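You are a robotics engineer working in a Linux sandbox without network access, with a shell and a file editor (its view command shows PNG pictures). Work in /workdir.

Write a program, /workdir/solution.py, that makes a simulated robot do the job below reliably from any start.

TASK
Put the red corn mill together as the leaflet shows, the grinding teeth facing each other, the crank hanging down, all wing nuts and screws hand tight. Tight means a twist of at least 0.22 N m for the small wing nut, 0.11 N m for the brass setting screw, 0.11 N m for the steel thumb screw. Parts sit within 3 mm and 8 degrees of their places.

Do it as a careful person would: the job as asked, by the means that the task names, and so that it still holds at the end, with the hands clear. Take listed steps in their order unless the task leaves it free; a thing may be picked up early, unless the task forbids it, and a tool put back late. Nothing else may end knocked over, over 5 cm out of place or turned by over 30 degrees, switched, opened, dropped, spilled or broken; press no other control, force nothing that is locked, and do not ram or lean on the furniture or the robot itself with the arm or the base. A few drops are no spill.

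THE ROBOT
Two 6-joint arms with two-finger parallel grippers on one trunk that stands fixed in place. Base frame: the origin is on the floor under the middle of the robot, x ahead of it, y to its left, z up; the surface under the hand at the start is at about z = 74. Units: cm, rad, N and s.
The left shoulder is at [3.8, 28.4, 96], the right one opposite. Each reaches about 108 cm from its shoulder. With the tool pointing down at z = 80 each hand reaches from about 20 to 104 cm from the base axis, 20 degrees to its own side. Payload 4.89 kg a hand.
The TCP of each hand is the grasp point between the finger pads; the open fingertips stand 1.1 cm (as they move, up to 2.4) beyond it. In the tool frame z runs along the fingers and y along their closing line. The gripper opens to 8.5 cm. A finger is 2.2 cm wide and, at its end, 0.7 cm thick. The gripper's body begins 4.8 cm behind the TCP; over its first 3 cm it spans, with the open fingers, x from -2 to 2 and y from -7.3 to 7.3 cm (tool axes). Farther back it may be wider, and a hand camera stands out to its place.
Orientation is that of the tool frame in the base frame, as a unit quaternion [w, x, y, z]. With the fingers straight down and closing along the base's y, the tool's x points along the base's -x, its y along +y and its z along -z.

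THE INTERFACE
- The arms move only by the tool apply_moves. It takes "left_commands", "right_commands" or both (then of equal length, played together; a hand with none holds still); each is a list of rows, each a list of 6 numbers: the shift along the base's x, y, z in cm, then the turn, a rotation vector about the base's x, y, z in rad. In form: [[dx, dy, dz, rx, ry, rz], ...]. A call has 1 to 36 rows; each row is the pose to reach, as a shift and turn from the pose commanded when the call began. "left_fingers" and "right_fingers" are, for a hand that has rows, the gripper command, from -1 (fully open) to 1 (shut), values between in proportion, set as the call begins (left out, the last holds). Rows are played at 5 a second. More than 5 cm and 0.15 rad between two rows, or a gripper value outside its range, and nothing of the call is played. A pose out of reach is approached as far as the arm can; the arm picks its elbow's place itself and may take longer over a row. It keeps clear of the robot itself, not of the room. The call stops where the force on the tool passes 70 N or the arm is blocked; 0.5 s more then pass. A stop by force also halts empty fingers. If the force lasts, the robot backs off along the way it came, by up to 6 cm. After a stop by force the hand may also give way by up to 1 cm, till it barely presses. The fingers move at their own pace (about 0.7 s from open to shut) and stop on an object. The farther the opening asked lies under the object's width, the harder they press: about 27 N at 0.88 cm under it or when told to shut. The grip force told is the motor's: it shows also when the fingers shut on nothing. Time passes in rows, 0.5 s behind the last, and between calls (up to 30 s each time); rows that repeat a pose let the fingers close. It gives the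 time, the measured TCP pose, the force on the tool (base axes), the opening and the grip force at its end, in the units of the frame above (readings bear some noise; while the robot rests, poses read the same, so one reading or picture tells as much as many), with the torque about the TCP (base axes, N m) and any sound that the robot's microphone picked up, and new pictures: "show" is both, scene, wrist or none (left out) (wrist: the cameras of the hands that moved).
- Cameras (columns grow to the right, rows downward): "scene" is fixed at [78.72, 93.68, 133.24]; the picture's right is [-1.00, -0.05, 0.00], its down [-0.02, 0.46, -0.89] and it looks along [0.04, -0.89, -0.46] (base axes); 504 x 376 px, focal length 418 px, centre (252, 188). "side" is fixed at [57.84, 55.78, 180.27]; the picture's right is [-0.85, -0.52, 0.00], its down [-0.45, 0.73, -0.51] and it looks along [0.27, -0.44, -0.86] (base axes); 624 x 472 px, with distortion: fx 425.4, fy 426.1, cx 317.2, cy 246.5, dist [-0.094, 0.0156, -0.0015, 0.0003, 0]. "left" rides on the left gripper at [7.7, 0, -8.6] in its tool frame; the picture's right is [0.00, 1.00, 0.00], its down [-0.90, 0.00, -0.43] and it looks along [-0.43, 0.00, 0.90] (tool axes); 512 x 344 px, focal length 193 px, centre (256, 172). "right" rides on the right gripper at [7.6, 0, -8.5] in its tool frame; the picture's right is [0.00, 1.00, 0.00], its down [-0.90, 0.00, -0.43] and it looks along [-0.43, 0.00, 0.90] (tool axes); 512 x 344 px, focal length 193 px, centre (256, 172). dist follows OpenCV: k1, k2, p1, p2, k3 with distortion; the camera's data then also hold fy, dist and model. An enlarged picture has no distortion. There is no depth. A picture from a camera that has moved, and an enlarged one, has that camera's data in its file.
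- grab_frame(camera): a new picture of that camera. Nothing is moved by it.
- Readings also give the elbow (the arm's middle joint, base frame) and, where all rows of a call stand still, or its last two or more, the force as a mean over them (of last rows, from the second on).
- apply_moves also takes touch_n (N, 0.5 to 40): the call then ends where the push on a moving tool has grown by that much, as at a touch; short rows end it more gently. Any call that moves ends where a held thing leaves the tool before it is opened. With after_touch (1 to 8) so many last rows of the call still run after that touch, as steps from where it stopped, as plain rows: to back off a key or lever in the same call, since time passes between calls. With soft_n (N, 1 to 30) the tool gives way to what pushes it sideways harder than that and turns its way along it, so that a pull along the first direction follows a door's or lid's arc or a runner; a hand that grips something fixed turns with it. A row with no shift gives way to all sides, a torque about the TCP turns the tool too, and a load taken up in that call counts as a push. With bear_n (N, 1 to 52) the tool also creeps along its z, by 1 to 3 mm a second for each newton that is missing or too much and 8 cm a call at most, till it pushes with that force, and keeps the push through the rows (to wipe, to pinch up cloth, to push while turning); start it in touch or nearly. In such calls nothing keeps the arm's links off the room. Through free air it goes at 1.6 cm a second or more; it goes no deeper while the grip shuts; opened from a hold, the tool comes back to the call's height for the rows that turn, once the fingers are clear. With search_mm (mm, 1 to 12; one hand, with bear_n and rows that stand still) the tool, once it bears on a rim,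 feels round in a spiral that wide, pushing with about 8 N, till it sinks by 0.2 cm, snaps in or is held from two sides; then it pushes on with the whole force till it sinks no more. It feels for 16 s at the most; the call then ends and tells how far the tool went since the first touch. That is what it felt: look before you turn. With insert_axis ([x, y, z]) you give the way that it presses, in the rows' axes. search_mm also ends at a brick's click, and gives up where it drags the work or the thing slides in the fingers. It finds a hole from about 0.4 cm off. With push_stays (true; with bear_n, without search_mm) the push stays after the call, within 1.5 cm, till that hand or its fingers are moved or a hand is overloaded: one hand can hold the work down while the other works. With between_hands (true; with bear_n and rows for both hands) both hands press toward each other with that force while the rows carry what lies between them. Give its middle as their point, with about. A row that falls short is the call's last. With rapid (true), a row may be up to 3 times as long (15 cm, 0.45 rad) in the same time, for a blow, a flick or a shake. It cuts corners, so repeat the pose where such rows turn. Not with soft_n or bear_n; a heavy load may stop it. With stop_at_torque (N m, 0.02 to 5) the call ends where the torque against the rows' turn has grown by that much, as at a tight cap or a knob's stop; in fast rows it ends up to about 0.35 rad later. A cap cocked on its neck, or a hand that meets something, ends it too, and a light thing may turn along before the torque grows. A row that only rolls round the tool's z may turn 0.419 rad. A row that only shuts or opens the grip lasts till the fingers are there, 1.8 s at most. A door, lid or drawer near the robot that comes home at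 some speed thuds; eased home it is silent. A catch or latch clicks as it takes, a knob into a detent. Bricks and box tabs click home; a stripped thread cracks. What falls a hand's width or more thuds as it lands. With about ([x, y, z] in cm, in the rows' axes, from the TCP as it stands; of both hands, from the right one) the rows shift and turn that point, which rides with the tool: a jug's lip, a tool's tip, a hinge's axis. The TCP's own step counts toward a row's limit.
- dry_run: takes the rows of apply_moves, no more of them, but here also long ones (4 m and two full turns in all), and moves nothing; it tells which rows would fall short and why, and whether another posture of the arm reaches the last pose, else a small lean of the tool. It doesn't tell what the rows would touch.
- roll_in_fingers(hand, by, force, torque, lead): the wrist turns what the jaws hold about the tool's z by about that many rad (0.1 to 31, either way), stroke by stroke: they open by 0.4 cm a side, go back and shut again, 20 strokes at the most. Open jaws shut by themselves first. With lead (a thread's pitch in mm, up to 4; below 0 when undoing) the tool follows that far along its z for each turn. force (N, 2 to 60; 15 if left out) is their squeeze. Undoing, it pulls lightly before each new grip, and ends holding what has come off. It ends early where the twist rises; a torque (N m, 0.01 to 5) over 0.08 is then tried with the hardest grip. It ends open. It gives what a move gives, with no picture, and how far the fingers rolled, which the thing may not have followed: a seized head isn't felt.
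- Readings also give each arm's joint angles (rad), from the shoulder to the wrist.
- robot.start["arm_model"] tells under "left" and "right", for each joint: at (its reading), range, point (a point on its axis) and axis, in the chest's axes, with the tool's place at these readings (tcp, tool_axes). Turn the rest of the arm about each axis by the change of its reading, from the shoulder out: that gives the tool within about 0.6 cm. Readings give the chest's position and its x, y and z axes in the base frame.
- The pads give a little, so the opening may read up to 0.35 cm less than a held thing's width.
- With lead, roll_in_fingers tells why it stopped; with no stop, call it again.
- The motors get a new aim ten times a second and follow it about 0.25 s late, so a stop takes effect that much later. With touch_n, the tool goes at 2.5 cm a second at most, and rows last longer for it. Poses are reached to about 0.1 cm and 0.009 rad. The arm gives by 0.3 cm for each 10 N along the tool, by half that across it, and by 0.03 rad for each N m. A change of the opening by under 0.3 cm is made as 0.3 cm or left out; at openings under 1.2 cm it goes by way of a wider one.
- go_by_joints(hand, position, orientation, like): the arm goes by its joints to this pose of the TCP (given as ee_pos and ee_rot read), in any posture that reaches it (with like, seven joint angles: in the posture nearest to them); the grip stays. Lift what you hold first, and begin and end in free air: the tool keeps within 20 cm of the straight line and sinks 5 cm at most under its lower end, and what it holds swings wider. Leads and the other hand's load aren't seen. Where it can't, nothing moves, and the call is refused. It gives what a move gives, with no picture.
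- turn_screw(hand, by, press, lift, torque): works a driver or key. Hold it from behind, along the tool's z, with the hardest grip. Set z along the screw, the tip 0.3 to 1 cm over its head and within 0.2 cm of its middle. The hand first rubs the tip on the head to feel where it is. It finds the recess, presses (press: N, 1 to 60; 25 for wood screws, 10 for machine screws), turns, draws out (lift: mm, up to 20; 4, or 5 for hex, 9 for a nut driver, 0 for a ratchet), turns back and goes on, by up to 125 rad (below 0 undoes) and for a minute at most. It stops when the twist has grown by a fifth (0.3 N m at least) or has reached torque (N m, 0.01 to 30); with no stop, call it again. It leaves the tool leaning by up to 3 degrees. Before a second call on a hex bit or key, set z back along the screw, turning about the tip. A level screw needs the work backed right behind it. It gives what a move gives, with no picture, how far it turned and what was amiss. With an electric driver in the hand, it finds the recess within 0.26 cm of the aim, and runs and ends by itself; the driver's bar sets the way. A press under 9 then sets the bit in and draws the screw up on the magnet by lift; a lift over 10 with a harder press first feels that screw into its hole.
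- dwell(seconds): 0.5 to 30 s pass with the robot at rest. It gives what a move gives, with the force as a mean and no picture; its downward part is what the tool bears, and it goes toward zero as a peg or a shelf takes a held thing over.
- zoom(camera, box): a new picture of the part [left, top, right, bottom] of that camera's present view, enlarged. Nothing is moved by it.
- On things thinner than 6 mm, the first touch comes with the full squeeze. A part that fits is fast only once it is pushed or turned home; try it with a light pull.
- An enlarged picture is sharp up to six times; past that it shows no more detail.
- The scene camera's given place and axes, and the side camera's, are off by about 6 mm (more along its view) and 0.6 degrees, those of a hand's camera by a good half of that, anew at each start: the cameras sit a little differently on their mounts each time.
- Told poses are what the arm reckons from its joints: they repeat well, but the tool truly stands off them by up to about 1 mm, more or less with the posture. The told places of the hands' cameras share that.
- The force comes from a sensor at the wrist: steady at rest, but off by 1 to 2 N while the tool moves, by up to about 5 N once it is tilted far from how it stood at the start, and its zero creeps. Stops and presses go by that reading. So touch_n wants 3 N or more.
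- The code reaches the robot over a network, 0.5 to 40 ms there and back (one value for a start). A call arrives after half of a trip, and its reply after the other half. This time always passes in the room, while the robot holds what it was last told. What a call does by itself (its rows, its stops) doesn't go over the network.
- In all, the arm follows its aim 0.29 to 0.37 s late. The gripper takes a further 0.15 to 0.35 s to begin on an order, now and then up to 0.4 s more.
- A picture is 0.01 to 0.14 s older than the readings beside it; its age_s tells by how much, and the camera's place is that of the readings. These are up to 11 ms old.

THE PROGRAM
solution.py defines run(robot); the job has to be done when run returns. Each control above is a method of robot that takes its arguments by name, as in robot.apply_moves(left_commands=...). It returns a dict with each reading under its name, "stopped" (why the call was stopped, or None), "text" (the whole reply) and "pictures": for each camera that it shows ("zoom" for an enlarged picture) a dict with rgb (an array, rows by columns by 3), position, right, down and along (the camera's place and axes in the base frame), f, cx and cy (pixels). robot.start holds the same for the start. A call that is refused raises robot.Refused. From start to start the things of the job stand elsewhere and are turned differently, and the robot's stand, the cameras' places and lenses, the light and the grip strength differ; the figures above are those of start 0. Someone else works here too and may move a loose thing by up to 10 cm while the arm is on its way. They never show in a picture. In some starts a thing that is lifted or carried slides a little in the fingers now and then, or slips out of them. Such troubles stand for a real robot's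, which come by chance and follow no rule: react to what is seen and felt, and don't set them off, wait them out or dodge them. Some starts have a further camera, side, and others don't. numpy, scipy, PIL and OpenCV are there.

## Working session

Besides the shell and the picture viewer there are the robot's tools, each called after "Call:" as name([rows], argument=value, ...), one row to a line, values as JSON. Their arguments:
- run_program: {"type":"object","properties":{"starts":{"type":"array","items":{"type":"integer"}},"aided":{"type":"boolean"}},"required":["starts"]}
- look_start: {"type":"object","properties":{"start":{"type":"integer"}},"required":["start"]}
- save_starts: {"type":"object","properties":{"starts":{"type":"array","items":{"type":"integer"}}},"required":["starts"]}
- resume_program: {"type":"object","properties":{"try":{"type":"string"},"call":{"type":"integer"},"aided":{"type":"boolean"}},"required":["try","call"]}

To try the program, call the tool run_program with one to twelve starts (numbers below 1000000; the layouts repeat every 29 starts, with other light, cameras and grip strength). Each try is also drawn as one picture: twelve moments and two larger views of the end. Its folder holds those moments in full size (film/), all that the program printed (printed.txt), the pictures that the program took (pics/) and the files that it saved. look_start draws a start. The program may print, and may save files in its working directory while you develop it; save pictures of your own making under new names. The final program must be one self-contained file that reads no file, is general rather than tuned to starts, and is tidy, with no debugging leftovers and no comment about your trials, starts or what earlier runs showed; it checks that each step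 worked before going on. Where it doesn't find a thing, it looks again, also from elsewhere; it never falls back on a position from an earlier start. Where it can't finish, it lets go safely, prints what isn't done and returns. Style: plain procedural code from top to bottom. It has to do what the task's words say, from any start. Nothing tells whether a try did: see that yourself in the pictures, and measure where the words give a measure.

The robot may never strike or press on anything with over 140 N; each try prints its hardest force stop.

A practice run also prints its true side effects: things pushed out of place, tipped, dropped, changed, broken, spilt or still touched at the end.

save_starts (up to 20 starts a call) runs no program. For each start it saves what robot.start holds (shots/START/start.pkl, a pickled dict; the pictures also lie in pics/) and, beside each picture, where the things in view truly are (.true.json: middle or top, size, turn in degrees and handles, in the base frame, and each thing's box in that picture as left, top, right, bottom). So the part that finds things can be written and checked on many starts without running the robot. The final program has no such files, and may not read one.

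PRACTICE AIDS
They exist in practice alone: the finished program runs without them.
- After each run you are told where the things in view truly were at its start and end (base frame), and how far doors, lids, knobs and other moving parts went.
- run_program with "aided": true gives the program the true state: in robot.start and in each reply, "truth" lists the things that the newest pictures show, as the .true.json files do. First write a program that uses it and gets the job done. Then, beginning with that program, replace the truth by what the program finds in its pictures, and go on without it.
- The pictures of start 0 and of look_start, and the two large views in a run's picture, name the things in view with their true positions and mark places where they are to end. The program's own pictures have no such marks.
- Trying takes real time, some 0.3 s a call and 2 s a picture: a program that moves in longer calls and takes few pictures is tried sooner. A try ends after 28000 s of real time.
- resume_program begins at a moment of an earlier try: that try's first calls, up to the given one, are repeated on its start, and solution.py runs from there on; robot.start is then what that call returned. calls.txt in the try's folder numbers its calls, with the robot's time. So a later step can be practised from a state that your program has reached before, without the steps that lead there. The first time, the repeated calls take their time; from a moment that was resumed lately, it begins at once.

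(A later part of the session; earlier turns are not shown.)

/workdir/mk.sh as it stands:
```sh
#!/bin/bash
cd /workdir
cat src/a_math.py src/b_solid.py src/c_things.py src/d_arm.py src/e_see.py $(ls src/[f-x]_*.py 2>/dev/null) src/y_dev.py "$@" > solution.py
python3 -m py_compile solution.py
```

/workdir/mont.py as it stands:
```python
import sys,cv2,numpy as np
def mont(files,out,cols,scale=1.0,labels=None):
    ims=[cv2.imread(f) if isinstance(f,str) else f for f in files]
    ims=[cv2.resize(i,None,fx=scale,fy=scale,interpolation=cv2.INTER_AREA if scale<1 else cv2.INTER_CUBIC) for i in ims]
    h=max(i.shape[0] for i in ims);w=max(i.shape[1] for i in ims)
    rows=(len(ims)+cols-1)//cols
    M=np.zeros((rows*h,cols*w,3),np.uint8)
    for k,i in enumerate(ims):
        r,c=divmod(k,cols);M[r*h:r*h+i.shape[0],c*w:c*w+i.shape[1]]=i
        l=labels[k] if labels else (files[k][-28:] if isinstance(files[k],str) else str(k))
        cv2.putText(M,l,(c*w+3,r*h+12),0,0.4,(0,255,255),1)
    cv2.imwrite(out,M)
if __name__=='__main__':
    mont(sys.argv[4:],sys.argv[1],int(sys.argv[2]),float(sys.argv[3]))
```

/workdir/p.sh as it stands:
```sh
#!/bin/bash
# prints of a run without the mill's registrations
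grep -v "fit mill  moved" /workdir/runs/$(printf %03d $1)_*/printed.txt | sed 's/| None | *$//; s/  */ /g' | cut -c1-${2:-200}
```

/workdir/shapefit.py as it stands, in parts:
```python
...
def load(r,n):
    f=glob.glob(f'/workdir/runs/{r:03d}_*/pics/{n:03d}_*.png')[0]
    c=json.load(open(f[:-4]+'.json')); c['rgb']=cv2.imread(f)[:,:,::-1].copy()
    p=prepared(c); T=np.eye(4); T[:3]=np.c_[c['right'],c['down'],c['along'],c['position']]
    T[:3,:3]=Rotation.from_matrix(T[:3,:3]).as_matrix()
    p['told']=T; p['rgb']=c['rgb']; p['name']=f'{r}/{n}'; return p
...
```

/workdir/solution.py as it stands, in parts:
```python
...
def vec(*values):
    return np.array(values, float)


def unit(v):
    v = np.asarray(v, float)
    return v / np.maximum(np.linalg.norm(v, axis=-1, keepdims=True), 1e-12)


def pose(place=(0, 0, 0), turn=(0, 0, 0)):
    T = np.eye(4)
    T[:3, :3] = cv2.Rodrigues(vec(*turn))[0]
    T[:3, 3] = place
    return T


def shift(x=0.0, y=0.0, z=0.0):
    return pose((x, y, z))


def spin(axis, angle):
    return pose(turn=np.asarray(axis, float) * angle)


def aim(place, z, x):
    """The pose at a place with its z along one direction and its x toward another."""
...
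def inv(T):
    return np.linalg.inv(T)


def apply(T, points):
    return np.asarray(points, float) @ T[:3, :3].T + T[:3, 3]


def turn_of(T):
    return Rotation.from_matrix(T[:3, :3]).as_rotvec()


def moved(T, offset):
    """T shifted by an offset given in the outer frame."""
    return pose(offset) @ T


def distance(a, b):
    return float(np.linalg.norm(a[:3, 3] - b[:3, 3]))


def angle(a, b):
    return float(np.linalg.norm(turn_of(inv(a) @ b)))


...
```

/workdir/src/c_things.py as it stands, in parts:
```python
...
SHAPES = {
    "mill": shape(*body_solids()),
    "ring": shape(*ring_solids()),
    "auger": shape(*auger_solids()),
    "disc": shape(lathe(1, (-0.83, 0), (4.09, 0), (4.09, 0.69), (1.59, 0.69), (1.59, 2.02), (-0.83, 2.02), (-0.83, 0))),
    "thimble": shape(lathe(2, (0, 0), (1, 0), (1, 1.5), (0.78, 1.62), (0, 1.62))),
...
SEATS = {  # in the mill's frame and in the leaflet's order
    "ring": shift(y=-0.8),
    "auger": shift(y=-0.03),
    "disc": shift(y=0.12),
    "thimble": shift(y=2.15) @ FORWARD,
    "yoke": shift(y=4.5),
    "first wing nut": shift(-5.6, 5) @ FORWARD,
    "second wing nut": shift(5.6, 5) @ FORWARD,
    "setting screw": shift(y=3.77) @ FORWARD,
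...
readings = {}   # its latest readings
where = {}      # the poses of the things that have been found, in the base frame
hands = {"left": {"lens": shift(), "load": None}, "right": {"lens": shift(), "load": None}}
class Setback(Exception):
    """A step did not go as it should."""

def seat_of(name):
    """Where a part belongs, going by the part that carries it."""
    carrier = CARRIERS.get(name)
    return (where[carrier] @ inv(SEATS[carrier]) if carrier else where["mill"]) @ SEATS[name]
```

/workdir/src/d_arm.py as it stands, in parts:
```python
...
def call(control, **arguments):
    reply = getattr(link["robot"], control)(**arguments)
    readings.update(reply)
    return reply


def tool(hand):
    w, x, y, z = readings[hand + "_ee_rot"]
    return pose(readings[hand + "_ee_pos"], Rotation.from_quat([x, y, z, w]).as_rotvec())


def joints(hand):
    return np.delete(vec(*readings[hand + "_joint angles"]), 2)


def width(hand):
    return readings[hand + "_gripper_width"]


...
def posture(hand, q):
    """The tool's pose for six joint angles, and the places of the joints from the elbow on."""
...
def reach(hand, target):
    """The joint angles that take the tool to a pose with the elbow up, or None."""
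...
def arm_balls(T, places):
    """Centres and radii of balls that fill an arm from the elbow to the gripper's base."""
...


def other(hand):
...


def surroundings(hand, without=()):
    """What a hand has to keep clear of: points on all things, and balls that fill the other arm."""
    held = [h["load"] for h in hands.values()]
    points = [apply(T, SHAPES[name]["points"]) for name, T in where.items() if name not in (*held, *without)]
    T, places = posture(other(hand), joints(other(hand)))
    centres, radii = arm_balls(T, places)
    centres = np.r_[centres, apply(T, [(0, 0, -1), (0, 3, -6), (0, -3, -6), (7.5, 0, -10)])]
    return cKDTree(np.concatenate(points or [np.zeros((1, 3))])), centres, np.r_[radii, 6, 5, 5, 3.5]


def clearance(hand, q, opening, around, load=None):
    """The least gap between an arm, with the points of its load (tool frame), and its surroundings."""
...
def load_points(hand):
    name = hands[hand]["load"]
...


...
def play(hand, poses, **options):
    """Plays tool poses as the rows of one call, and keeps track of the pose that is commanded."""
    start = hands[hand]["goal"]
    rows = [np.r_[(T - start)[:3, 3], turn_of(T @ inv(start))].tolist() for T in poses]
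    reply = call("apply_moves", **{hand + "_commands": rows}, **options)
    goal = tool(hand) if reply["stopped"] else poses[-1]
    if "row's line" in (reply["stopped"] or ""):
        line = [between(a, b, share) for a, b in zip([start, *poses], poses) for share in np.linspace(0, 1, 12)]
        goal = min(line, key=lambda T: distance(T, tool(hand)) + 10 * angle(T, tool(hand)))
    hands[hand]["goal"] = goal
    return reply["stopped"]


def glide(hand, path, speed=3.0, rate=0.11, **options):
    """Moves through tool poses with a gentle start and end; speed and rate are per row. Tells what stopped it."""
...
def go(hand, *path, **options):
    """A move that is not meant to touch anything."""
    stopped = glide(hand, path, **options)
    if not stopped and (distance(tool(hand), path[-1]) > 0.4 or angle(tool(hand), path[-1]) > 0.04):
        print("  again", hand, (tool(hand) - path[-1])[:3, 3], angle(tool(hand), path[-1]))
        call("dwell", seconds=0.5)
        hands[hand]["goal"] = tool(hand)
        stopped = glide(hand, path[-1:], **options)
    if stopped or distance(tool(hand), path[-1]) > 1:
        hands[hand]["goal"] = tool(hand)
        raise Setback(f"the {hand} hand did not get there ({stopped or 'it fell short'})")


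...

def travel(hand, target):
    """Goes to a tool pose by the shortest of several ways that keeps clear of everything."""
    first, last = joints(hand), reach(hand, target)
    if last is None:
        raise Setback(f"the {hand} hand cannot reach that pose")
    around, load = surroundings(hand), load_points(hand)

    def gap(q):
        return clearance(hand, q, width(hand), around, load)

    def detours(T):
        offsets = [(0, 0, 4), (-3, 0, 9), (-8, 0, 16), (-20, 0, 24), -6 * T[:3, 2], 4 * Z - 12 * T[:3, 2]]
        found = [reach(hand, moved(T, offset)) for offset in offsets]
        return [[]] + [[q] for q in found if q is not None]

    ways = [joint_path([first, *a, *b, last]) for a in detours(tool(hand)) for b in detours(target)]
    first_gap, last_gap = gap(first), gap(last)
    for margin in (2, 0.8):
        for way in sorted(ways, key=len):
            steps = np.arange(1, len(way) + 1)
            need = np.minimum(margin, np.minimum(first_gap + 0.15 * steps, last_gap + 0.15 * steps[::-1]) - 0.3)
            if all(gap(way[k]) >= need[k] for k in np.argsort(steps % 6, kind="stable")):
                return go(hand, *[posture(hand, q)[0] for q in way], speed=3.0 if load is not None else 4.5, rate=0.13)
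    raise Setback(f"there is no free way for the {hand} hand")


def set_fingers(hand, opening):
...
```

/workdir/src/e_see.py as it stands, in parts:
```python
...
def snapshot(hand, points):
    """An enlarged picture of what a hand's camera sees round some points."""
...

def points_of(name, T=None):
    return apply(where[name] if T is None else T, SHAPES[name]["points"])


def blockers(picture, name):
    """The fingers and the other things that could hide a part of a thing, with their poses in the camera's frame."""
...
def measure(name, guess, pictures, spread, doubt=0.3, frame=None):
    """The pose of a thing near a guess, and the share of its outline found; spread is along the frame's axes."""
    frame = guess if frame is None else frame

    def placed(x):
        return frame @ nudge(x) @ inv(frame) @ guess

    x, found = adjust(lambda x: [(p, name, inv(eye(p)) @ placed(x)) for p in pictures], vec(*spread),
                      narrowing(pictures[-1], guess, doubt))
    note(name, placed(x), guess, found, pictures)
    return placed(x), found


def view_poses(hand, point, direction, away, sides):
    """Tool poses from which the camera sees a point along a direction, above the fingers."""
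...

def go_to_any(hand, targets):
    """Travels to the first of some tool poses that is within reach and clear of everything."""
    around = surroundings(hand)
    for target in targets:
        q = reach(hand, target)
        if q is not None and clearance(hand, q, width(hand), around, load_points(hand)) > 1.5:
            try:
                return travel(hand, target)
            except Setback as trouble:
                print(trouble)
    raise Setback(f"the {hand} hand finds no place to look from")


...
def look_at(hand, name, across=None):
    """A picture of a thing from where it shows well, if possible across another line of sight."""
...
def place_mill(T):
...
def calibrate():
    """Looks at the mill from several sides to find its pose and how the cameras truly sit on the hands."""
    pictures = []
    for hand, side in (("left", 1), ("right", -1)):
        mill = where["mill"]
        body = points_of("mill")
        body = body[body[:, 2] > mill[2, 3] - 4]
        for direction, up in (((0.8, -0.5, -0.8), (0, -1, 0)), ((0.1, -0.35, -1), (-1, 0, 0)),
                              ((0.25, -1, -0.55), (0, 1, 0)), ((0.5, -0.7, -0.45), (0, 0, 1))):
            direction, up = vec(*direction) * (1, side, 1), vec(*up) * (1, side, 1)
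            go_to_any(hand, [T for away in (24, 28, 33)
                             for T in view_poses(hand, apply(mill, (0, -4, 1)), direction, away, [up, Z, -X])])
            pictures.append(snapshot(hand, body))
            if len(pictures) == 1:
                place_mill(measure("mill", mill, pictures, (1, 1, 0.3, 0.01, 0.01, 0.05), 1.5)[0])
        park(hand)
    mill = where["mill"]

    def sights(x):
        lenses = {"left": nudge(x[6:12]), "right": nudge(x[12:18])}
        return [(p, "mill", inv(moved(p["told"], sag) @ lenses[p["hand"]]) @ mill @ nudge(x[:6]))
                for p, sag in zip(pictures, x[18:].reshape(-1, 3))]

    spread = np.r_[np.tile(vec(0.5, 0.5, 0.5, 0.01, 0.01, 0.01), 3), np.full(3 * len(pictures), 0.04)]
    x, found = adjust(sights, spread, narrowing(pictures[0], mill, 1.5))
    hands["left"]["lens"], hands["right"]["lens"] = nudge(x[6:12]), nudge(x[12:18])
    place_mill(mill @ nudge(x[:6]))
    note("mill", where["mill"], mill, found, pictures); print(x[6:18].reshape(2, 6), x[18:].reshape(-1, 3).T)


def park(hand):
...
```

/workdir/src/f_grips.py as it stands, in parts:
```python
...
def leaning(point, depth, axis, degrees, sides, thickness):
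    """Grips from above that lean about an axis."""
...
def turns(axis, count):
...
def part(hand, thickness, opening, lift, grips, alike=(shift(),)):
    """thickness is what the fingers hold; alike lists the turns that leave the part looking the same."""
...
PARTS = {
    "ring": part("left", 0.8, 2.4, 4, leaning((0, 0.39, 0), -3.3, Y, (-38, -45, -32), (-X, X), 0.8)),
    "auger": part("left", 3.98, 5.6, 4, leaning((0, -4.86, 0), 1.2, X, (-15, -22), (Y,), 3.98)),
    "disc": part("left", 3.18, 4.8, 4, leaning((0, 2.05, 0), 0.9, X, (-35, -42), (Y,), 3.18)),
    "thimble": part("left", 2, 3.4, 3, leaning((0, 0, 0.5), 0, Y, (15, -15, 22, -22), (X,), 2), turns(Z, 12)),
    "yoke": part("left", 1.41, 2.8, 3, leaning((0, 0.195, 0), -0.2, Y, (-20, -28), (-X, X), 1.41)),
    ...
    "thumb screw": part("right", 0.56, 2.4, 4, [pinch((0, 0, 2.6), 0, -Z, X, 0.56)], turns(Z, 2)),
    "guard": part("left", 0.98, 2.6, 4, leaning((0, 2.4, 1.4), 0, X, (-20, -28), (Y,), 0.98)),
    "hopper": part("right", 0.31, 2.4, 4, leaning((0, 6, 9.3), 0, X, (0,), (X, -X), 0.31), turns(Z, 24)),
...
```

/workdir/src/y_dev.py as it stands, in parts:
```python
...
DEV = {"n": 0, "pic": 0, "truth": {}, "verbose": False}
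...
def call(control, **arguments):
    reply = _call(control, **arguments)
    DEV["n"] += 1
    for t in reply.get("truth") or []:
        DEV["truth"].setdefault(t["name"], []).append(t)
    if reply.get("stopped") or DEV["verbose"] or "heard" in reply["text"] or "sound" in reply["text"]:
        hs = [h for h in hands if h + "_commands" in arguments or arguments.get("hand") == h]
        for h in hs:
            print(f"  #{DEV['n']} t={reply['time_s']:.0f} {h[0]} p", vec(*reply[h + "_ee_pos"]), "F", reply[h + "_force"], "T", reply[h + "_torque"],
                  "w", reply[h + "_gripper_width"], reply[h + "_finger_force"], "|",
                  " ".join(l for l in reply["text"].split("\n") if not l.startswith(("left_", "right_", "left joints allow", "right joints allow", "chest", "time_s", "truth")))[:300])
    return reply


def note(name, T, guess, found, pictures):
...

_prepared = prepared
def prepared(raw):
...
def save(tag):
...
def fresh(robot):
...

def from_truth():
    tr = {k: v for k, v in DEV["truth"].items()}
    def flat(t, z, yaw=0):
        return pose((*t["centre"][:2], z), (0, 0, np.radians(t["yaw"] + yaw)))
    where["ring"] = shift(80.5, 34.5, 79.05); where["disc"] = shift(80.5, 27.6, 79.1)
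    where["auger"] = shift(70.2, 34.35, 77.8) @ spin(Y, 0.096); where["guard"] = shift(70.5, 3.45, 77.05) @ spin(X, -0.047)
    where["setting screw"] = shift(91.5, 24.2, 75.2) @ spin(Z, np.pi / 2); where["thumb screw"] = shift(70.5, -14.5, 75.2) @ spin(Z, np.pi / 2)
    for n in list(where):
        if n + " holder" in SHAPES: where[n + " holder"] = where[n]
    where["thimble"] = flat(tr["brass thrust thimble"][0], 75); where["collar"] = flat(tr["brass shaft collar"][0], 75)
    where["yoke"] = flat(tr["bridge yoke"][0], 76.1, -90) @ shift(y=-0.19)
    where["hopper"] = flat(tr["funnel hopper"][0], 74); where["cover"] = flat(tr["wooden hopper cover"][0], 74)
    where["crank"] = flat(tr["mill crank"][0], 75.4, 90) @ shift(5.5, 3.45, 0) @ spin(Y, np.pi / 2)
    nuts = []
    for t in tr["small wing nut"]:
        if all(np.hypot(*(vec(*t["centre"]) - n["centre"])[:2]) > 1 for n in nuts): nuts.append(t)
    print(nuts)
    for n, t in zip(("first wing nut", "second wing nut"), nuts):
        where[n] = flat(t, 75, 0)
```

```bash
cd /workdir && ./p.sh 19 140 | grep -v "^ #.*stopped in" | head -100; python3 mont.py v/m.png 2 1 runs/019_start0/fit84[4-7].png
```

```text
 grasp thumb screw: rank 0 score 4.04
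 #529 fit thumb screw at [ 70.49 -14.46 75.24] moved [-0.01 0.04 0.04] 0.005 found [0.77] [817]
 #531 fit thumb screw at [ 70.47 -14.48 75.26] moved [-0.02 -0.02 0.02] 0.003 found [0.76 0.77] [818]
[(np.float64(4.23), array([ 0.7, -0.7, -0. ]), np.float64(-2.2)), (np.float64(4.2), array([ 0.7, -0.7, -0. ]), np.float64(-2.2)), (np.float6
 #540 fit thumb screw off seat [-0.02 -0.07 2.99] [ 0.025 -0.022 -0.798] moved [ 0.01 0.1 -0.04] 0.013 found [0.65 0.6 ] [820]
 #543 fit thumb screw off seat [-0.04 -0.05 2.02] [ 0.026 -0.014 -0.8 ] moved [-0.02 0. 0. ] 0.008 found [0.69 0.62] [822]
== saved thu_up at call 544 t=1107.2 cpu=5
1.9 [-0.061 -0.058 1.92 ] -0.1 None
1.75 [-0.081 -0.058 1.8 ] -0.3 None
1.6 [-0.041 -0.058 1.58 ] 0.0 None
1.45 [-0.051 -0.058 1.46 ] -0.2 None
1.3 [-0.051 -0.058 1.36 ] 0.1 None
1.15 [-0.061 -0.068 1.12 ] -0.1 None
1.0 [-0.031 -0.068 1.01 ] -0.1 None
0.85 [-0.031 -0.058 0.91 ] -0.1 None
0.7 [-0.041 -0.078 0.67 ] -1.1 None
0.55 [-0.051 -0.068 0.66 ] 2.5 None
0.4 [-0.051 -0.068 0.66 ] 4.6 None
== saved thu_on at call 555 t=1121.0 cpu=5
0 (-3.5, -0.02) [-0.061 -0.078 0.62 ] 0.939 0.56 
pull [-0.061 -0.088 0.63 ] -6.0 None
 #560 fit thumb screw off seat [ 0.06 -0.09 0.47] [-0.009 -0.031 2.357] moved [ 0.02 0.03 -0.07] 0.018 found [0.8] [823]
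1 (0.2, -0.021) [-0.081 -0.058 0.43 ] 0.944 0.56 
2 (0.2, -0.032) [-0.041 -0.098 0.34 ] 0.942 0.56 
3 (-0.1, -0.03) [-0.081 -0.038 0.29 ] 0.944 0.56 
 #573 fit thumb screw off seat [ 0.04 -0.11 0.37] [-0.015 -0.046 2.362] moved [-0.02 -0.02 -0.11] 0.013 found [0.8] [824]
4 (0.3, -0.028) [-0.131 -0.078 0.24 ] 0.944 0.56 
5 (0.2, -0.029) [-0.061 -0.048 0.17 ] 0.939 0.56 
6 (0.3, -0.04) [-0.081 -0.088 0.12 ] 0.941 0.56 
 #586 fit thumb screw off seat [ 0.03 -0.11 0.18] [-0.018 -0.052 2.363] moved [-0.01 0. -0.19] 0.006 found [0.72] [825]
7 (0.2, -0.029) [-0.101 -0.048 0.04 ] 0.944 0.56 
8 (0.2, -0.04) [-0.081 -0.078 0.05 ] 0.944 0.56 
9 (0.2, -0.021) [-0.031 -0.048 -0.01 ] 0.942 0.56 
 #599 fit thumb screw off seat [ 0.04 -0.09 0.12] [-0.021 -0.046 2.362] moved [ 0.01 0.02 -0.06] 0.006 found [0.8] [826]
10 (0.3, -0.039) [-0.111 -0.088 -0.08 ] 0.942 0.56 
11 (0.3, 0.14) [-0.041 -0.068 -0.12 ] 0.71 0.56 stopped in row 25 (r
== saved thu_stop at call 606 t=1256.0 cpu=7
zero [ 0.01 0.01 -0. 0. 0.03 -0.01 0. 0.01 0.02 0.01 -0. -0. ]
0 0.02 0.56
1 0.02 0.56
2 0.14 0.56
3 0.18 0.56
after 0.01
 #614 fit thumb screw off seat [ 0.03 -0.03 0.01] [-0.019 -0.058 2.457] moved [-0.02 -0.03 0.09] 0.036 found [0.71] [827]
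== saved thu at call 614 t=1264.6 cpu=7
 grasp guard: rank 0 score 4.20
 #619 fit guard at [70.61 3.46 77.13] moved [0.11 0.01 0.08] 0.009 found [0.87] [828]
 #621 fit guard at [70.57 3.43 77.18] moved [-0.04 -0.03 0.05] 0.011 found [0.85 0.75] [829]
 #628 fit guard off seat [0.05 0.1 3.15] [ 0.014 0.014 -0.008] moved [ 0.01 0.09 -0.12] 0.024 found [0.76 0.74] [831]
 #631 fit guard off seat [0.01 0.05 2.27] [ 0. 0.004 -0.002] moved [ 0.02 -0. -0.03] 0.003 found [0.75 0.8 ] [833]
== saved guard_up at call 632 t=1303.6 cpu=14
 #633 t=1305 l p [ 85.39 1.23 100.12] F [0.1, 1.6, 0.0] T [-0.19, 0.03, -0.01] w 1.19 26.7 | 
1.8 [-0.017 0.012 1.758]
 #634 t=1306 l p [85.43 1.24 99.76] F [-0.2, 1.6, 0.2] T [-0.14, 0.01, -0.02] w 1.19 26.7 | 
1.4 [0.023 0.022 1.398]
 #635 t=1308 l p [85.48 1.25 99.36] F [0.1, 1.8, -0.2] T [-0.17, 0.01, -0.01] w 1.19 27.0 | 
1.0 [0.073 0.032 0.998]
 #636 t=1309 l p [85.47 1.28 98.83] F [0.0, 2.1, -0.3] T [-0.21, -0.02, 0.0] w 1.19 26.4 | 
0.5 [0.063 0.062 0.468]
 #637 t=1311 l p [85.48 1.25 98.45] F [-0.4, 1.8, 0.3] T [-0.16, -0.03, -0.01] w 1.19 26.9 | 
0.1 [0.073 0.032 0.088]
 #638 t=1312 l p [85.49 1.28 98.3 ] F [-0.9, 2.0, 5.0] T [-0.31, 0.05, -0.04] w 1.19 26.4 | 
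-0.3 [ 0.083 0.062 -0.062]
 #640 fit guard off seat [ 0.01 -0.03 0.02] [-0.004 -0.002 -0.003] moved [-0.02 0.02 0.02] 0.003 found [0.77 0.8 ] [835]
 #645 fit guard off seat [ 0.02 -0.03 0.05] [-0.045 -0.002 0.003] moved [ 0.02 -0. 0.03] 0.041 found [0.81 0.78] [837]
== saved guard at call 645 t=1319.3 cpu=19
 grasp hopper: rank 0 score 4.20
 #649 fit hopper at [ 69.01 -45.04 74.1 ] moved [-0.09 -0.04 0.1 ] 0.021 found [0.69] [838]
 #651 fit hopper at [ 69.03 -45.05 74.09] moved [ 0.02 -0.01 -0.01] 0.003 found [0.7 0.48] [839]
 #659 fit hopper off seat [-0.17 -0.08 3.16] [0.012 0.019 2.1 ] moved [-0.08 -0.11 -0.12] 0.019 found [0.79 0.82] [841]
 #662 fit hopper off seat [ 0.02 -0.01 2.31] [0. 0.005 2.092] moved [-0.01 -0.01 -0. ] 0.001 found [0.78 0.81] [843]
== saved hopper_up at call 663 t=1358.9 cpu=23
 #664 t=1360 r p [ 80.24 -8.99 107.46] F [0.1, 0.0, -2.3] T [-0.09, 0.13, 0.02] w 0.32 22.4 | 
1.8 [-0.03 -0.006 1.752]
 #665 t=1362 r p [ 80.25 -8.98 107.14] F [0.2, -0.2, -2.6] T [-0.05, 0.15, 0.03] w 0.32 22.9 | 
1.4 [-0.02 0.004 1.432]
 #666 t=1363 r p [ 80.27 -9.02 106.7 ] F [-0.3, -0.2, -2.4] T [-0.06, 0.1, 0.01] w 0.32 22.9 | 
1.0 [-0. -0.036 0.992]
 #667 t=1365 r p [ 80.24 -9.02 106.21] F [0.2, -0.1, -2.4] T [-0.07, 0.15, 0.01] w 0.32 22.6 | 
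0.5 [-0.03 -0.036 0.502]
 #668 t=1366 r p [ 80.27 -8.95 105.83] F [0.3, -0.1, -2.5] T [-0.07, 0.16, 0.02] w 0.32 22.5 | 
0.1 [-0. 0.034 0.122]
 #669 t=1368 r p [ 80.22 -8.98 105.72] F [-1.3, -0.6, 2.6] T [-0.06, 0.1, 0.01] w 0.32 22.7 | 
-0.3 [-0.05 0.004 0.012]
 #671 fit hopper off seat [0.13 0.06 0.05] [-0.011 -0.015 2.089] moved [0.1 0.04 0.01] 0.011 found [0.81 0.8 ] [845]
 #676 fit hopper off seat [0.14 0.04 0.03] [-0.012 -0.011 2.092] moved [ 0.01 -0.02 -0.03] 0.005 found [0.64 0.75] [847]
== saved hopper at call 676 t=1373.6 cpu=25
 grasp cover: rank 0 score 4.20
 #680 fit cover at [101.04 -34.07 74.03] moved [-0.06 0.03 0.03] 0.006 found [0.84] [848]
 #682 fit cover at [101.03 -34.08 74.04] moved [-0.01 -0.01 0.01] 0.003 found [0.85 0.76] [849]
Traceback (most recent call last):
 File "solution.py", line 1107, in run
 home = line_up(name, out, 1.5)
 File "solution.py", line 860, in line_up
 watch(other(hand), name)
 ~~~~~^^^^^^^^^^^^^^^^^^^
```

View /workdir/v/m.png

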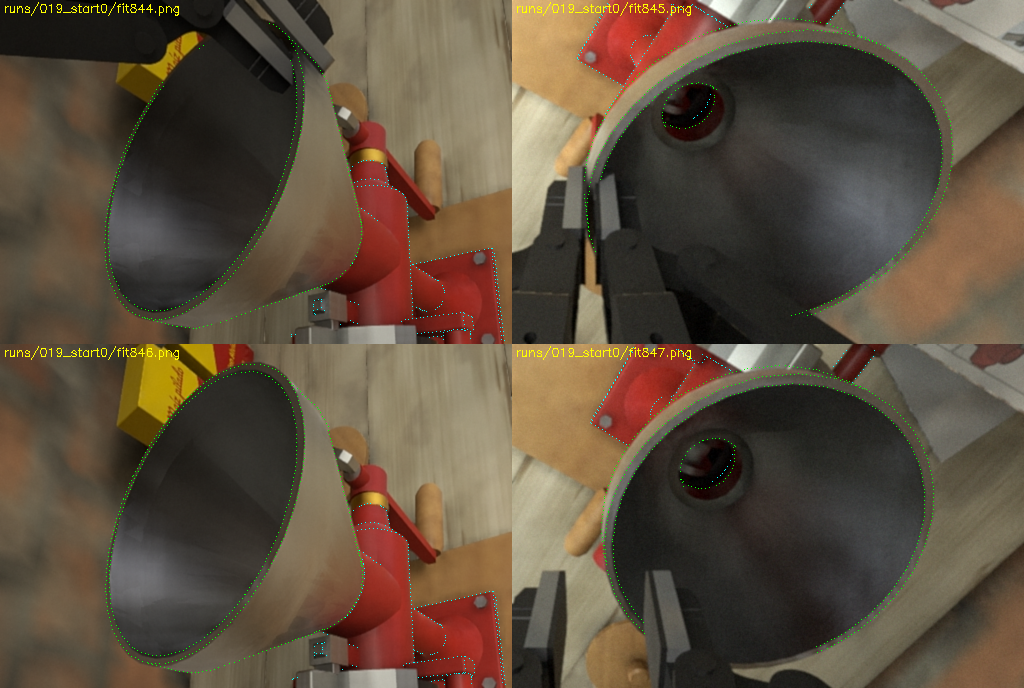

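```bash
cd /workdir && python3 - <<'EOF'
s=open('src/d_arm.py').read()
s=s.replace('''def surroundings(hand, without=()):
    """What a hand has to keep clear of: points on all things, and balls that fill the other arm."""
    held = [h["load"] for h in hands.values()]
    points = [apply(T, SHAPES[name]["points"]) for name, T in where.items() if name not in (*held, *without)]
    T, places = posture(other(hand), joints(other(hand)))
    centres, radii = arm_balls(T, places)
    centres = np.r_[centres, apply(T, [(0, 0, -1), (0, 3, -6), (0, -3, -6), (7.5, 0, -10)])]
    return cKDTree(np.concatenate(points or [np.zeros((1, 3))])), centres, np.r_[radii, 6, 5, 5, 3.5]
''','''def surroundings(hand, without=(), later=()):
    """What a hand has to keep clear of: points on all things, and balls that fill the other arm.

    later lists tool poses that the other hand is about to take."""
    points = [points_of(name) for name in where if name not in (hands[hand]["load"], *without)]
    centres, radii = [], []
    for q in [joints(other(hand))] + [reach(other(hand), T) for T in later]:
        if q is not None:
            T, places = posture(other(hand), q)
            balls = arm_balls(T, places)
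            centres += [*balls[0], *apply(T, [(0, 0, -1), (0, 3, -6), (0, -3, -6), (7.5, 0, -10)])]
            radii += [*balls[1], 6, 5, 5, 3.5]
    return cKDTree(np.concatenate(points or [np.zeros((1, 3))])), np.array(centres), np.array(radii)
''')
s=s.replace('''        print("  again", hand, (tool(hand) - path[-1])[:3, 3], angle(tool(hand), path[-1]))
''','')
s=s.replace('''    hands[hand]["goal"] = goal
    return reply["stopped"]
''','''    hands[hand]["goal"] = goal
    if hands[hand]["load"]:
        where[hands[hand]["load"]] = tool(hand) @ hands[hand]["grip"]
    return reply["stopped"]
''')
open('src/d_arm.py','w').write(s)
s=open('src/c_things.py').read()
s=s.replace('''def seat_of(name):''','''def points_of(name):
    return apply(where[name], SHAPES[name]["points"])


def seat_of(name):''')
s=s.replace('shift(-5.6, 5)','shift(-5.6, 4.95)').replace('shift(5.6, 5)','shift(5.6, 4.95)').replace('"yoke": shift(y=4.5)','"yoke": shift(y=4.46)')
open('src/c_things.py','w').write(s)
s=open('src/e_see.py').read()
s=s.replace('''def points_of(name, T=None):
    return apply(where[name] if T is None else T, SHAPES[name]["points"])


''','')
s=s.replace('''    note(name, placed(x), guess, found, pictures)
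''','')
s=s.replace('''    note("mill", where["mill"], mill, found, pictures); print(x[6:18].reshape(2, 6), x[18:].reshape(-1, 3).T)
''','''    return found
''')
s=s.replace('''def go_to_any(hand, targets):
    """Travels to the first of some tool poses that is within reach and clear of everything."""
    around = surroundings(hand)
    for target in targets:
        q = reach(hand, target)
        if q is not None and clearance(hand, q, width(hand), around, load_points(hand)) > 1.5:
            try:
                return travel(hand, target)
            except Setback as trouble:
                print(trouble)
    raise''','''def go_to_any(hand, targets, later=()):
    """Travels to the first of some tool poses that is within reach and clear of everything."""
    around = surroundings(hand, later=later)
    for target in targets:
        q = reach(hand, target)
        if q is not None and clearance(hand, q, width(hand), around, load_points(hand)) > 1.5:
            way = free_way(hand, target)
            if way:
                return follow(hand, way)
    raise''')
open('src/e_see.py','w').write(s)
s=open('src/d_arm.py').read()
s=s.replace('''def travel(hand, target):
    """Goes to a tool pose by the shortest of several ways that keeps clear of everything."""
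    first, last = joints(hand), reach(hand, target)
    if last is None:
        raise Setback(f"the {hand} hand cannot reach that pose")
''','''def free_way(hand, target):
    """The shortest of several ways to a tool pose that keeps clear of everything, or None."""
    first, last = joints(hand), reach(hand, target)
    if last is None:
        return None
''')
s=s.replace('''                return go(hand, *[posture(hand, q)[0] for q in way], speed=3.0 if load is not None else 4.5, rate=0.13)
    raise Setback(f"there is no free way for the {hand} hand")
''','''                return [posture(hand, q)[0] for q in way]
    return None


def follow(hand, way):
    go(hand, *way, speed=3.0 if hands[hand]["load"] else 4.5, rate=0.13)


def travel(hand, target):
    way = free_way(hand, target)
    if not way:
        raise Setback(f"there is no free way for the {hand} hand")
    follow(hand, way)
''')
open('src/d_arm.py','w').write(s)
s=open('src/f_grips.py').read()
s=s.replace('part("left", 0.98, 2.6, 4, leaning((0, 2.4, 1.4), 0, X, (-20, -28), (Y,), 0.98))','part("left", 1.1, 2.6, 4, leaning((0, 2.4, 1.4), 0, X, (-20, -28), (Y,), 1.1))')
open('src/f_grips.py','w').write(s)
EOF
cat > src/g_handle.py <<'EOF'
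# ---------------------------------------------------------------- taking and carrying

def comfort(hand, target, opening, around):
    """How well a tool pose suits: room round the hand, an elbow that is not stretched, a wrist that is not straight."""
    q = reach(hand, target)
    if q is None:
        return -np.inf
    gap = clearance(hand, q, opening, around)
    return min(gap, 0.2) * 10 + min(gap, 1) + min(q[2], 0.8) + 2 * min(q[4], 0.2) - max(abs(q[5]) - 2.5, 0)


def back(T, way):
    return T @ shift(z=-way)


def best_grasp(name):
    """The tool pose that suits best for taking a part, and the turn of the part that it counts on."""
    info = PARTS[name]
    hand, around = info["hand"], surroundings(info["hand"], [name])
    options = []
    for rank, grip in enumerate(info["grips"]):
        for alike in info["alike"]:
            T = where[name] @ alike @ grip
            score = min(comfort(hand, back(T, way), info["opening"], around) for way in (0, 2, 5))
            options.append((score - 0.1 * rank, T, alike))
    score, T, alike = max(options, key=lambda option: option[0])
    if score < 0.5:
        raise Setback(f"there is no room to take the {name}")
    return T, alike


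def see_lying(name, pictures, doubt):
    """Measures a resting part; it has to show in the newest picture."""
    T, found = measure(name, where[name], pictures, (0.3, 0.3, 0.05, 0.01, 0.01, 0.05), doubt, pose(where[name][:3, 3]))
    if found[-1] < 0.4:
        raise Setback(f"the {name} is not where it was")
    where[name] = T


def take(name):
    info = PARTS[name]
    hand = info["hand"]
    park(other(hand))
    set_fingers(hand, info["opening"])
    grasp, alike = best_grasp(name)
    grip = inv(where[name]) @ grasp
    pictures = [look_at(hand, name, unit(where[name][:3, 3] - (back(grasp, 5) @ hands[hand]["mount"])[:3, 3]))]
    see_lying(name, pictures, 0.5)
    travel(hand, back(where[name] @ grip, 5))
    pictures.append(snapshot(hand, points_of(name)))
    see_lying(name, pictures, 0.3)
    grasp = where[name] @ grip
    go(hand, grasp, speed=0.5, touch_n=8)
    set_fingers(hand, 0)
    if abs(width(hand) - info["thickness"]) > 0.35:
        raise Setback(f"the {name} is not between the fingers")
    hands[hand].update(load=name, grip=inv(tool(hand)) @ where[name] @ alike)
    go(hand, moved(grasp, info["lift"] * Z), speed=1)


def let_go(hand, opening, way=5):
    glide(hand, [tool(hand)])
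    hands[hand]["load"] = None
    set_fingers(hand, opening)
    go(hand, back(tool(hand), way), speed=1.5)


# ---------------------------------------------------------------- putting parts on

def watch(hand, name, later):
    """Takes the free hand to where its camera looks at a part's seat, clear of the other hand's later poses."""
    side = 1 if hand == "right" else -1
    point = seat_of(name)[:3, 3] + 2 * side * Y
    directions = vec((0.15, 0.35, -1), (0.4, 0.45, -1), (0.7, 0.6, -1), (0.3, 0.9, -1), (0.4, 1, -0.6), (0.2, 1, -0.3))
    go_to_any(hand, (T for direction in directions * (1, side, 1) for away in (25, 29)
                     for T in view_poses(hand, point, direction, away, [side * Y, -X, X, Z])), later)


def registered(hand, name):
    """A picture of a part at the mill, with the camera's pose corrected by how the mill shows in it."""
    seat = seat_of(name)
    body = points_of("mill")
    gaps = np.linalg.norm(body - seat[:3, 3], axis=1)
    picture = snapshot(hand, np.r_[points_of(name), body[gaps < gaps.min() + 3.5]])
    mill = measure("mill", where["mill"], [picture], (0.06, 0.06, 0.06, 0.001, 0.001, 0.001), 0.25, seat)[0]
    picture["told"] = where["mill"] @ inv(mill) @ picture["told"]
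    return picture


def check_grip(hand, doubt):
    """Measures with both cameras where the load truly is."""
    name = hands[hand]["load"]
    pictures = [registered(other(hand), name), registered(hand, name)]
    T, found = measure(name, where[name], pictures, (0.3, 0.15, 0.3, 0.02, 0.08, 0.02), doubt, tool(hand) @ shift(z=1.5))
    if np.mean(found) < 0.45:
        raise Setback(f"the {name} does not show between the fingers")
    where[name], hands[hand]["grip"] = T, inv(tool(hand)) @ T


def line_up(name, seat, out, standoff, later=()):
    """Brings the held part before its seat. Gives the tool's pose with the part seated."""
    hand = PARTS[name]["hand"]
    home = seat @ inv(hands[hand]["grip"])
    travel(hand, moved(home, out * (standoff + 1)))
    watch(other(hand), name, [home, back(home, 6), *later])
    for doubt in (0.6, 0.2):
        check_grip(hand, doubt)
        home = seat @ inv(where[name]) @ hands[hand]["goal"]
        go(hand, moved(home, out * standoff), speed=1)
    return home


def easiest_seat(name, out, standoff):
    """Of the seated poses that look alike, the one that is easiest to reach with the present grip."""
    hand = PARTS[name]["hand"]
    around = surroundings(hand)
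    return max((seat_of(name) @ alike for alike in PARTS[name]["alike"]), key=lambda seat: min(
        comfort(hand, moved(seat @ inv(hands[hand]["grip"]), out * way), width(hand), around) for way in (1, standoff)))


def push_to(hand, home, out, depth, force=10):
    """Pushes along the way in, down to a depth before home (below zero: beyond it) or till something resists."""
    glide(hand, [moved(home, out * depth)], speed=0.35, touch_n=force)
    if (tool(hand) - home)[:3, 3] @ out > max(depth, 0) + 0.25:
        raise Setback(f"the {hand} hand meets resistance too early")


def slip_on(name, out, standoff, opening, depth=-0.3):
    hand, out = PARTS[name]["hand"], where["mill"][:3, :3] @ out
    home = line_up(name, easiest_seat(name, out, standoff), out, standoff)
    push_to(hand, home, out, depth)
    let_go(hand, opening)


def put_in_auger():
    """The fingers on the flights take the auger most of the way; a new grip on its square takes it home."""
    hand, seat, out = PARTS["auger"]["hand"], seat_of("auger"), where["mill"][:3, 1]
    home = line_up("auger", seat, out, 18.3)
    push_to(hand, home, out, 12, 15)
    check_grip(hand, 0.2)
    push_to(hand, seat @ inv(where["auger"]) @ hands[hand]["goal"], out, 6.6, 15)
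    let_go(hand, 5.4)
    look_again("auger")
    grip = leaning((0, 1.85, 0), 0.9, X, (-35,), (Y,), 1.6)[0]
    set_fingers(hand, 3.2)
    grasp = where["auger"] @ grip
    go(hand, back(grasp, 4), speed=2)
    go(hand, grasp, speed=0.5, touch_n=8)
    set_fingers(hand, 0)
    hands[hand].update(load="auger", grip=inv(grip))
    home = moved(seat, (where["auger"] - seat)[:3, 3] - out * ((where["auger"] - seat)[:3, 3] @ out)) @ grip
    go(hand, moved(home, out * ((where["auger"] - seat)[:3, 3] @ out)), speed=0.5)
    push_to(hand, home, out, -0.5, 15)
    let_go(hand, 3)


def put_on_yoke():
    """There is no room for a finger behind a seated yoke, so the back of a finger pushes it the last bit."""
    hand, out = PARTS["yoke"]["hand"], where["mill"][:3, 1]
    home = line_up("yoke", seat_of("yoke"), out, 2.1)
    push_to(hand, home, out, 0.85)
    let_go(hand, 1.85, 3)
    set_fingers(hand, 0)
    press = seat_of("yoke") @ leaning((0, 2.12, 0), 0.3, Y, (-20,), (-X,), 0)[0]
    go(hand, back(moved(press, out * 1.6), 3), moved(press, out * 1.6), speed=1)
    push_to(hand, press, out, -0.4)
    go(hand, moved(press, out), back(moved(press, out), 5), speed=1)
    where["yoke"] = seat_of("yoke")


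def look_again(name):
    """Measures a part that has been let go at the mill."""
    pictures = [registered(hand, name) for hand in hands]
    where[name], found = measure(name, where[name], pictures, (0.2, 0.2, 0.2, 0.03, 0.03, 0.03))
    if max(found) < 0.45:
        raise Setback(f"the {name} does not show on the mill")


def check_seated(name):
    look_again(name)
    seat = seat_of(name)
    tilt = np.arccos(np.clip(where[name][:3, 2] @ seat[:3, 2], -1, 1))
    if distance(where[name], seat) > 0.27 or (tilt if len(PARTS[name]["alike"]) > 1 else angle(where[name], seat)) > 0.12:
        raise Setback(f"the {name} is not home")
EOF
cat > src/h_screw.py <<'EOF'
# ---------------------------------------------------------------- nuts and screws

def twist(hand):
    """The torque with which the tool turns about its z."""
    return -float(vec(*readings[hand + "_torque"]) @ tool(hand)[:3, 2])


def roll(hand, by, step, advance=0.0, **options):
    """Rolls the tool about its z in rows of about that step."""
    start, count = hands[hand]["goal"], int(np.ceil(abs(by) / step - 1e-6))
    return play(hand, [start @ pose((0, 0, advance * k / count), (0, 0, by * k / count))
                       for k in range(1, count + 1)], **options)


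def sweep_from(start):
    return [back(start, way) @ spin(Z, a) for way in (0, 4) for a in np.linspace(0, np.pi + 0.5, 9)]


def stroke_start(name, opening):
    """The tool's pose on a seated screw from which half a turn and a bit more is easiest."""
    hand = PARTS[name]["hand"]
    seat, around = seat_of(name), surroundings(hand, [name])
    options = []
    for dip in (0, 0.03):
        for first in turns(Z, 16):
            start = aim(seat[:3, 3], -seat[:3, 2] - dip * Z, X) @ first @ shift(z=-hands[hand]["grip"][2, 3])
            sweep = sweep_from(start)
            score = min(comfort(hand, T, opening, around) for T in sweep)
            if np.isfinite(score) and np.abs(np.diff([reach(hand, T)[5] for T in sweep[:9]])).max() < 1:
                options.append((score + 0.2 * start[0, 0] - dip, start))
    if not options:
        raise Setback(f"there is no room to turn the {name}")
    return max(options, key=lambda option: option[0])[1]


def start_thread(name, standoff, opening, advance):
    """Sets a held screw on its thread and gives it half a turn; a light pull tells whether it has caught."""
    hand, seat = PARTS[name]["hand"], seat_of(name)
    out, home = seat[:3, 2], stroke_start(name, opening)
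    travel(hand, back(home, standoff + 1))
    watch(other(hand), name, sweep_from(home)[::2])
    for doubt in (0.6, 0.2):
        check_grip(hand, doubt)
        home = moved(hands[hand]["goal"], (seat - where[name])[:3, 3])
        go(hand, moved(home, out * standoff), speed=1)
    glide(hand, [moved(home, out * 0.3)], speed=0.2, touch_n=5)
    if (tool(hand) - home)[:3, 3] @ out > 0.9:
        raise Setback(f"the {name} does not meet its thread")
    roll(hand, np.pi, 0.13, advance + 0.08, stop_at_torque=0.3)
    turned = tool(hand)
    glide(hand, [back(turned, 0.5)], speed=0.2, touch_n=5)
    if distance(tool(hand), turned) > 0.35:
        raise Setback(f"the {name} has not caught its thread")
    glide(hand, [turned], speed=0.3)


def screw_on(name, standoff, opening, pitch, tight):
    """Turns a winged nut or screw home by half turns, till it takes half as much twist again as tight."""
    hand = PARTS[name]["hand"]
    start_thread(name, standoff, opening, pitch / 2)
    where[name] = seat_of(name) @ spin(Z, turn_of(inv(seat_of(name)) @ where[name])[2])
    hands[hand]["load"], idle = None, []
    for _ in range(18):
        set_fingers(hand, opening)
        idle.append(twist(hand))
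        roll(hand, -np.pi, np.pi / 8)
        idle.append(twist(hand))
        set_fingers(hand, 0)
        if abs(width(hand) - PARTS[name]["thickness"]) > 0.3:
            raise Setback(f"the fingers miss the wings of the {name}")
        if roll(hand, np.pi, 0.13, pitch / 2, stop_at_torque=0.4 * tight + 0.06):
            break
    else:
        raise Setback(f"the {name} does not get tight")
    felt = [0, 0]
    while min(felt[-2:]) < 1.45 * tight:
        if len(felt) > 20:
            raise Setback(f"the {name} does not get tight")
        play(hand, [hands[hand]["goal"] @ spin(Z, 0.035)] * 2)
        felt.append(twist(hand) - np.median(idle))
    seat = seat_of(name)
    where[name] = aim(seat[:3, 3], seat[:3, 2], tool(hand)[:3, 0])
    let_go(hand, opening, 4)
    return felt
EOF
cat > src/x_run.py <<'EOF'
# ---------------------------------------------------------------- the job

def put_on(name):
    if name == "auger":
        put_in_auger()
    elif name == "yoke":
        put_on_yoke()
    elif name in THREADS:
        screw_on(name, *THREADS[name])
    else:
        slip_on(name, *SLIDES[name])
    check_seated(name)


SLIDES = {"ring": (Y, 1.3, 1.6, -0.2), "disc": (Y, 3.8, 4.6, -0.5), "thimble": (Y, 1.7, 3.2), "collar": (-Y, 4.2, 4),
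          "crank": (-Y, 3.3, 2.6), "guard": (Z, 2.3, 2.6), "hopper": (Z, 2.3, 2.4), "cover": (Z, 1.5, 4.4)}
THREADS = {"first wing nut": (1.1, 4.2, 0.1, 0.22), "second wing nut": (1.1, 4.2, 0.1, 0.22),
           "setting screw": (2.1, 4.8, 0.125, 0.11), "thumb screw": (2.1, 3.8, 0.1, 0.11)}
EOF
python3 - <<'EOF'
s=open('/workdir/src/y_dev.py').read()
s=s.replace('''_prepared = prepared''','''_measure = measure
def measure(name, guess, pictures, *a, **k):
    T, found = _measure(name, guess, pictures, *a, **k)
    note(name, T, guess, found, pictures)
    return T, found


_screw_on = screw_on
def screw_on(*a):
    print("  felt", np.round(_screw_on(*a), 2))


_prepared = prepared''')
s=s.replace('''if reply.get("stopped") or DEV["verbose"] or''','''if (reply.get("stopped") and "as was asked" not in reply["stopped"] and "amount asked" not in reply["stopped"]) or DEV["verbose"] or''')
s=s.replace('''    print(nuts)
''','')
s=s.replace('''def from_truth():
    tr = {k: v for k, v in DEV["truth"].items()}''','''def from_truth(only=None):
    keep = dict(where)
    _from_truth()
    if only:
        T = where[only]; where.update(keep); where[only] = T


def _from_truth():
    tr = {k: v[::-1] for k, v in DEV["truth"].items()}''')
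open('/workdir/src/y_dev.py','w').write(s)
EOF
cat > x1.py <<'EOF'

def run(robot):
    fresh(robot)
    place_mill(shift(85.5, 0.3, 90.5))
    from_truth()
    print(np.round(calibrate(), 2))
    save("cal")
    for name in SEATS:
        hand = PARTS[name]["hand"]
        for attempt in range(3):
            try:
                if not hands[hand]["load"]:
                    take(name)
                put_on(name)
                break
            except Setback as trouble:
                print("!! SETBACK", name, trouble, "width", width(hand), "at", tool(hand)[:3, 3], "call", DEV["n"])
                save("trouble%d" % DEV["n"])
                call("grab_frame", camera="scene")
                print([(t["name"], t["centre"], t["yaw"]) for t in readings["truth"] if name.split()[-1] in t["name"]])
                if "not where it was" in str(trouble) and "nut" not in name:
                    from_truth(name)
                else:
                    return
        save(name.split()[0])
    park("right"); park("left")
EOF
./mk.sh x1.py; grep -n "def run" solution.py; python3 -c "
import pickle,glob
for n in range(20):
    s=pickle.load(open(f'/workdir/shots/{n}/start.pkl','rb')); print(n, s['chest position'], list(s['pictures']), end='; ')
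"
```

```text
1180:def run(robot):
0 [0.0, -0.0, 96.0] ['scene', 'right', 'left', 'side']; 1 [-0.01, -0.01, 95.99] ['scene', 'right', 'left', 'side']; 2 [-0.0, -0.01, 95.99] ['scene', 'right', 'left', 'side']; 3 [-0.01, -0.02, 96.0] ['scene', 'right', 'left', 'side']; 4 [-0.01, 0.0, 96.0] ['scene', 'right', 'left', 'side']; 5 [0.02, -0.01, 96.0] ['scene', 'right', 'left', 'side']; 6 [0.0, -0.01, 96.0] ['scene', 'right', 'left', 'side']; 7 [-0.0, -0.01, 96.0] ['scene', 'right', 'left', 'side']; 8 [-0.01, 0.01, 96.01] ['scene', 'right', 'left', 'side']; 9 [0.01, -0.0, 96.0] ['scene', 'right', 'left', 'side']; 10 [-0.01, 0.0, 96.0] ['scene', 'right', 'left', 'side']; 11 [-0.0, -0.01, 96.0] ['scene', 'right', 'left', 'side']; 12 [0.01, 0.02, 95.99] ['scene', 'right', 'left', 'side']; 13 [0.01, -0.01, 95.99] ['scene', 'right', 'left', 'side']; 14 [-0.0, 0.01, 95.99] ['scene', 'right', 'left', 'side']; 15 [-0.02, 0.0, 96.0] ['scene', 'right', 'left', 'side']; 16 [-0.02, 0.0, 95.99] ['scene', 'right', 'left', 'side']; 17 [0.02, 0.02, 96.01] ['scene', 'right', 'left', 'side']; 18 [-0.01, -0.01, 96.0] ['scene', 'right', 'left', 'side']; 19 [0.01, 0.0, 95.99] ['scene', 'right', 'left', 'side']; 
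```

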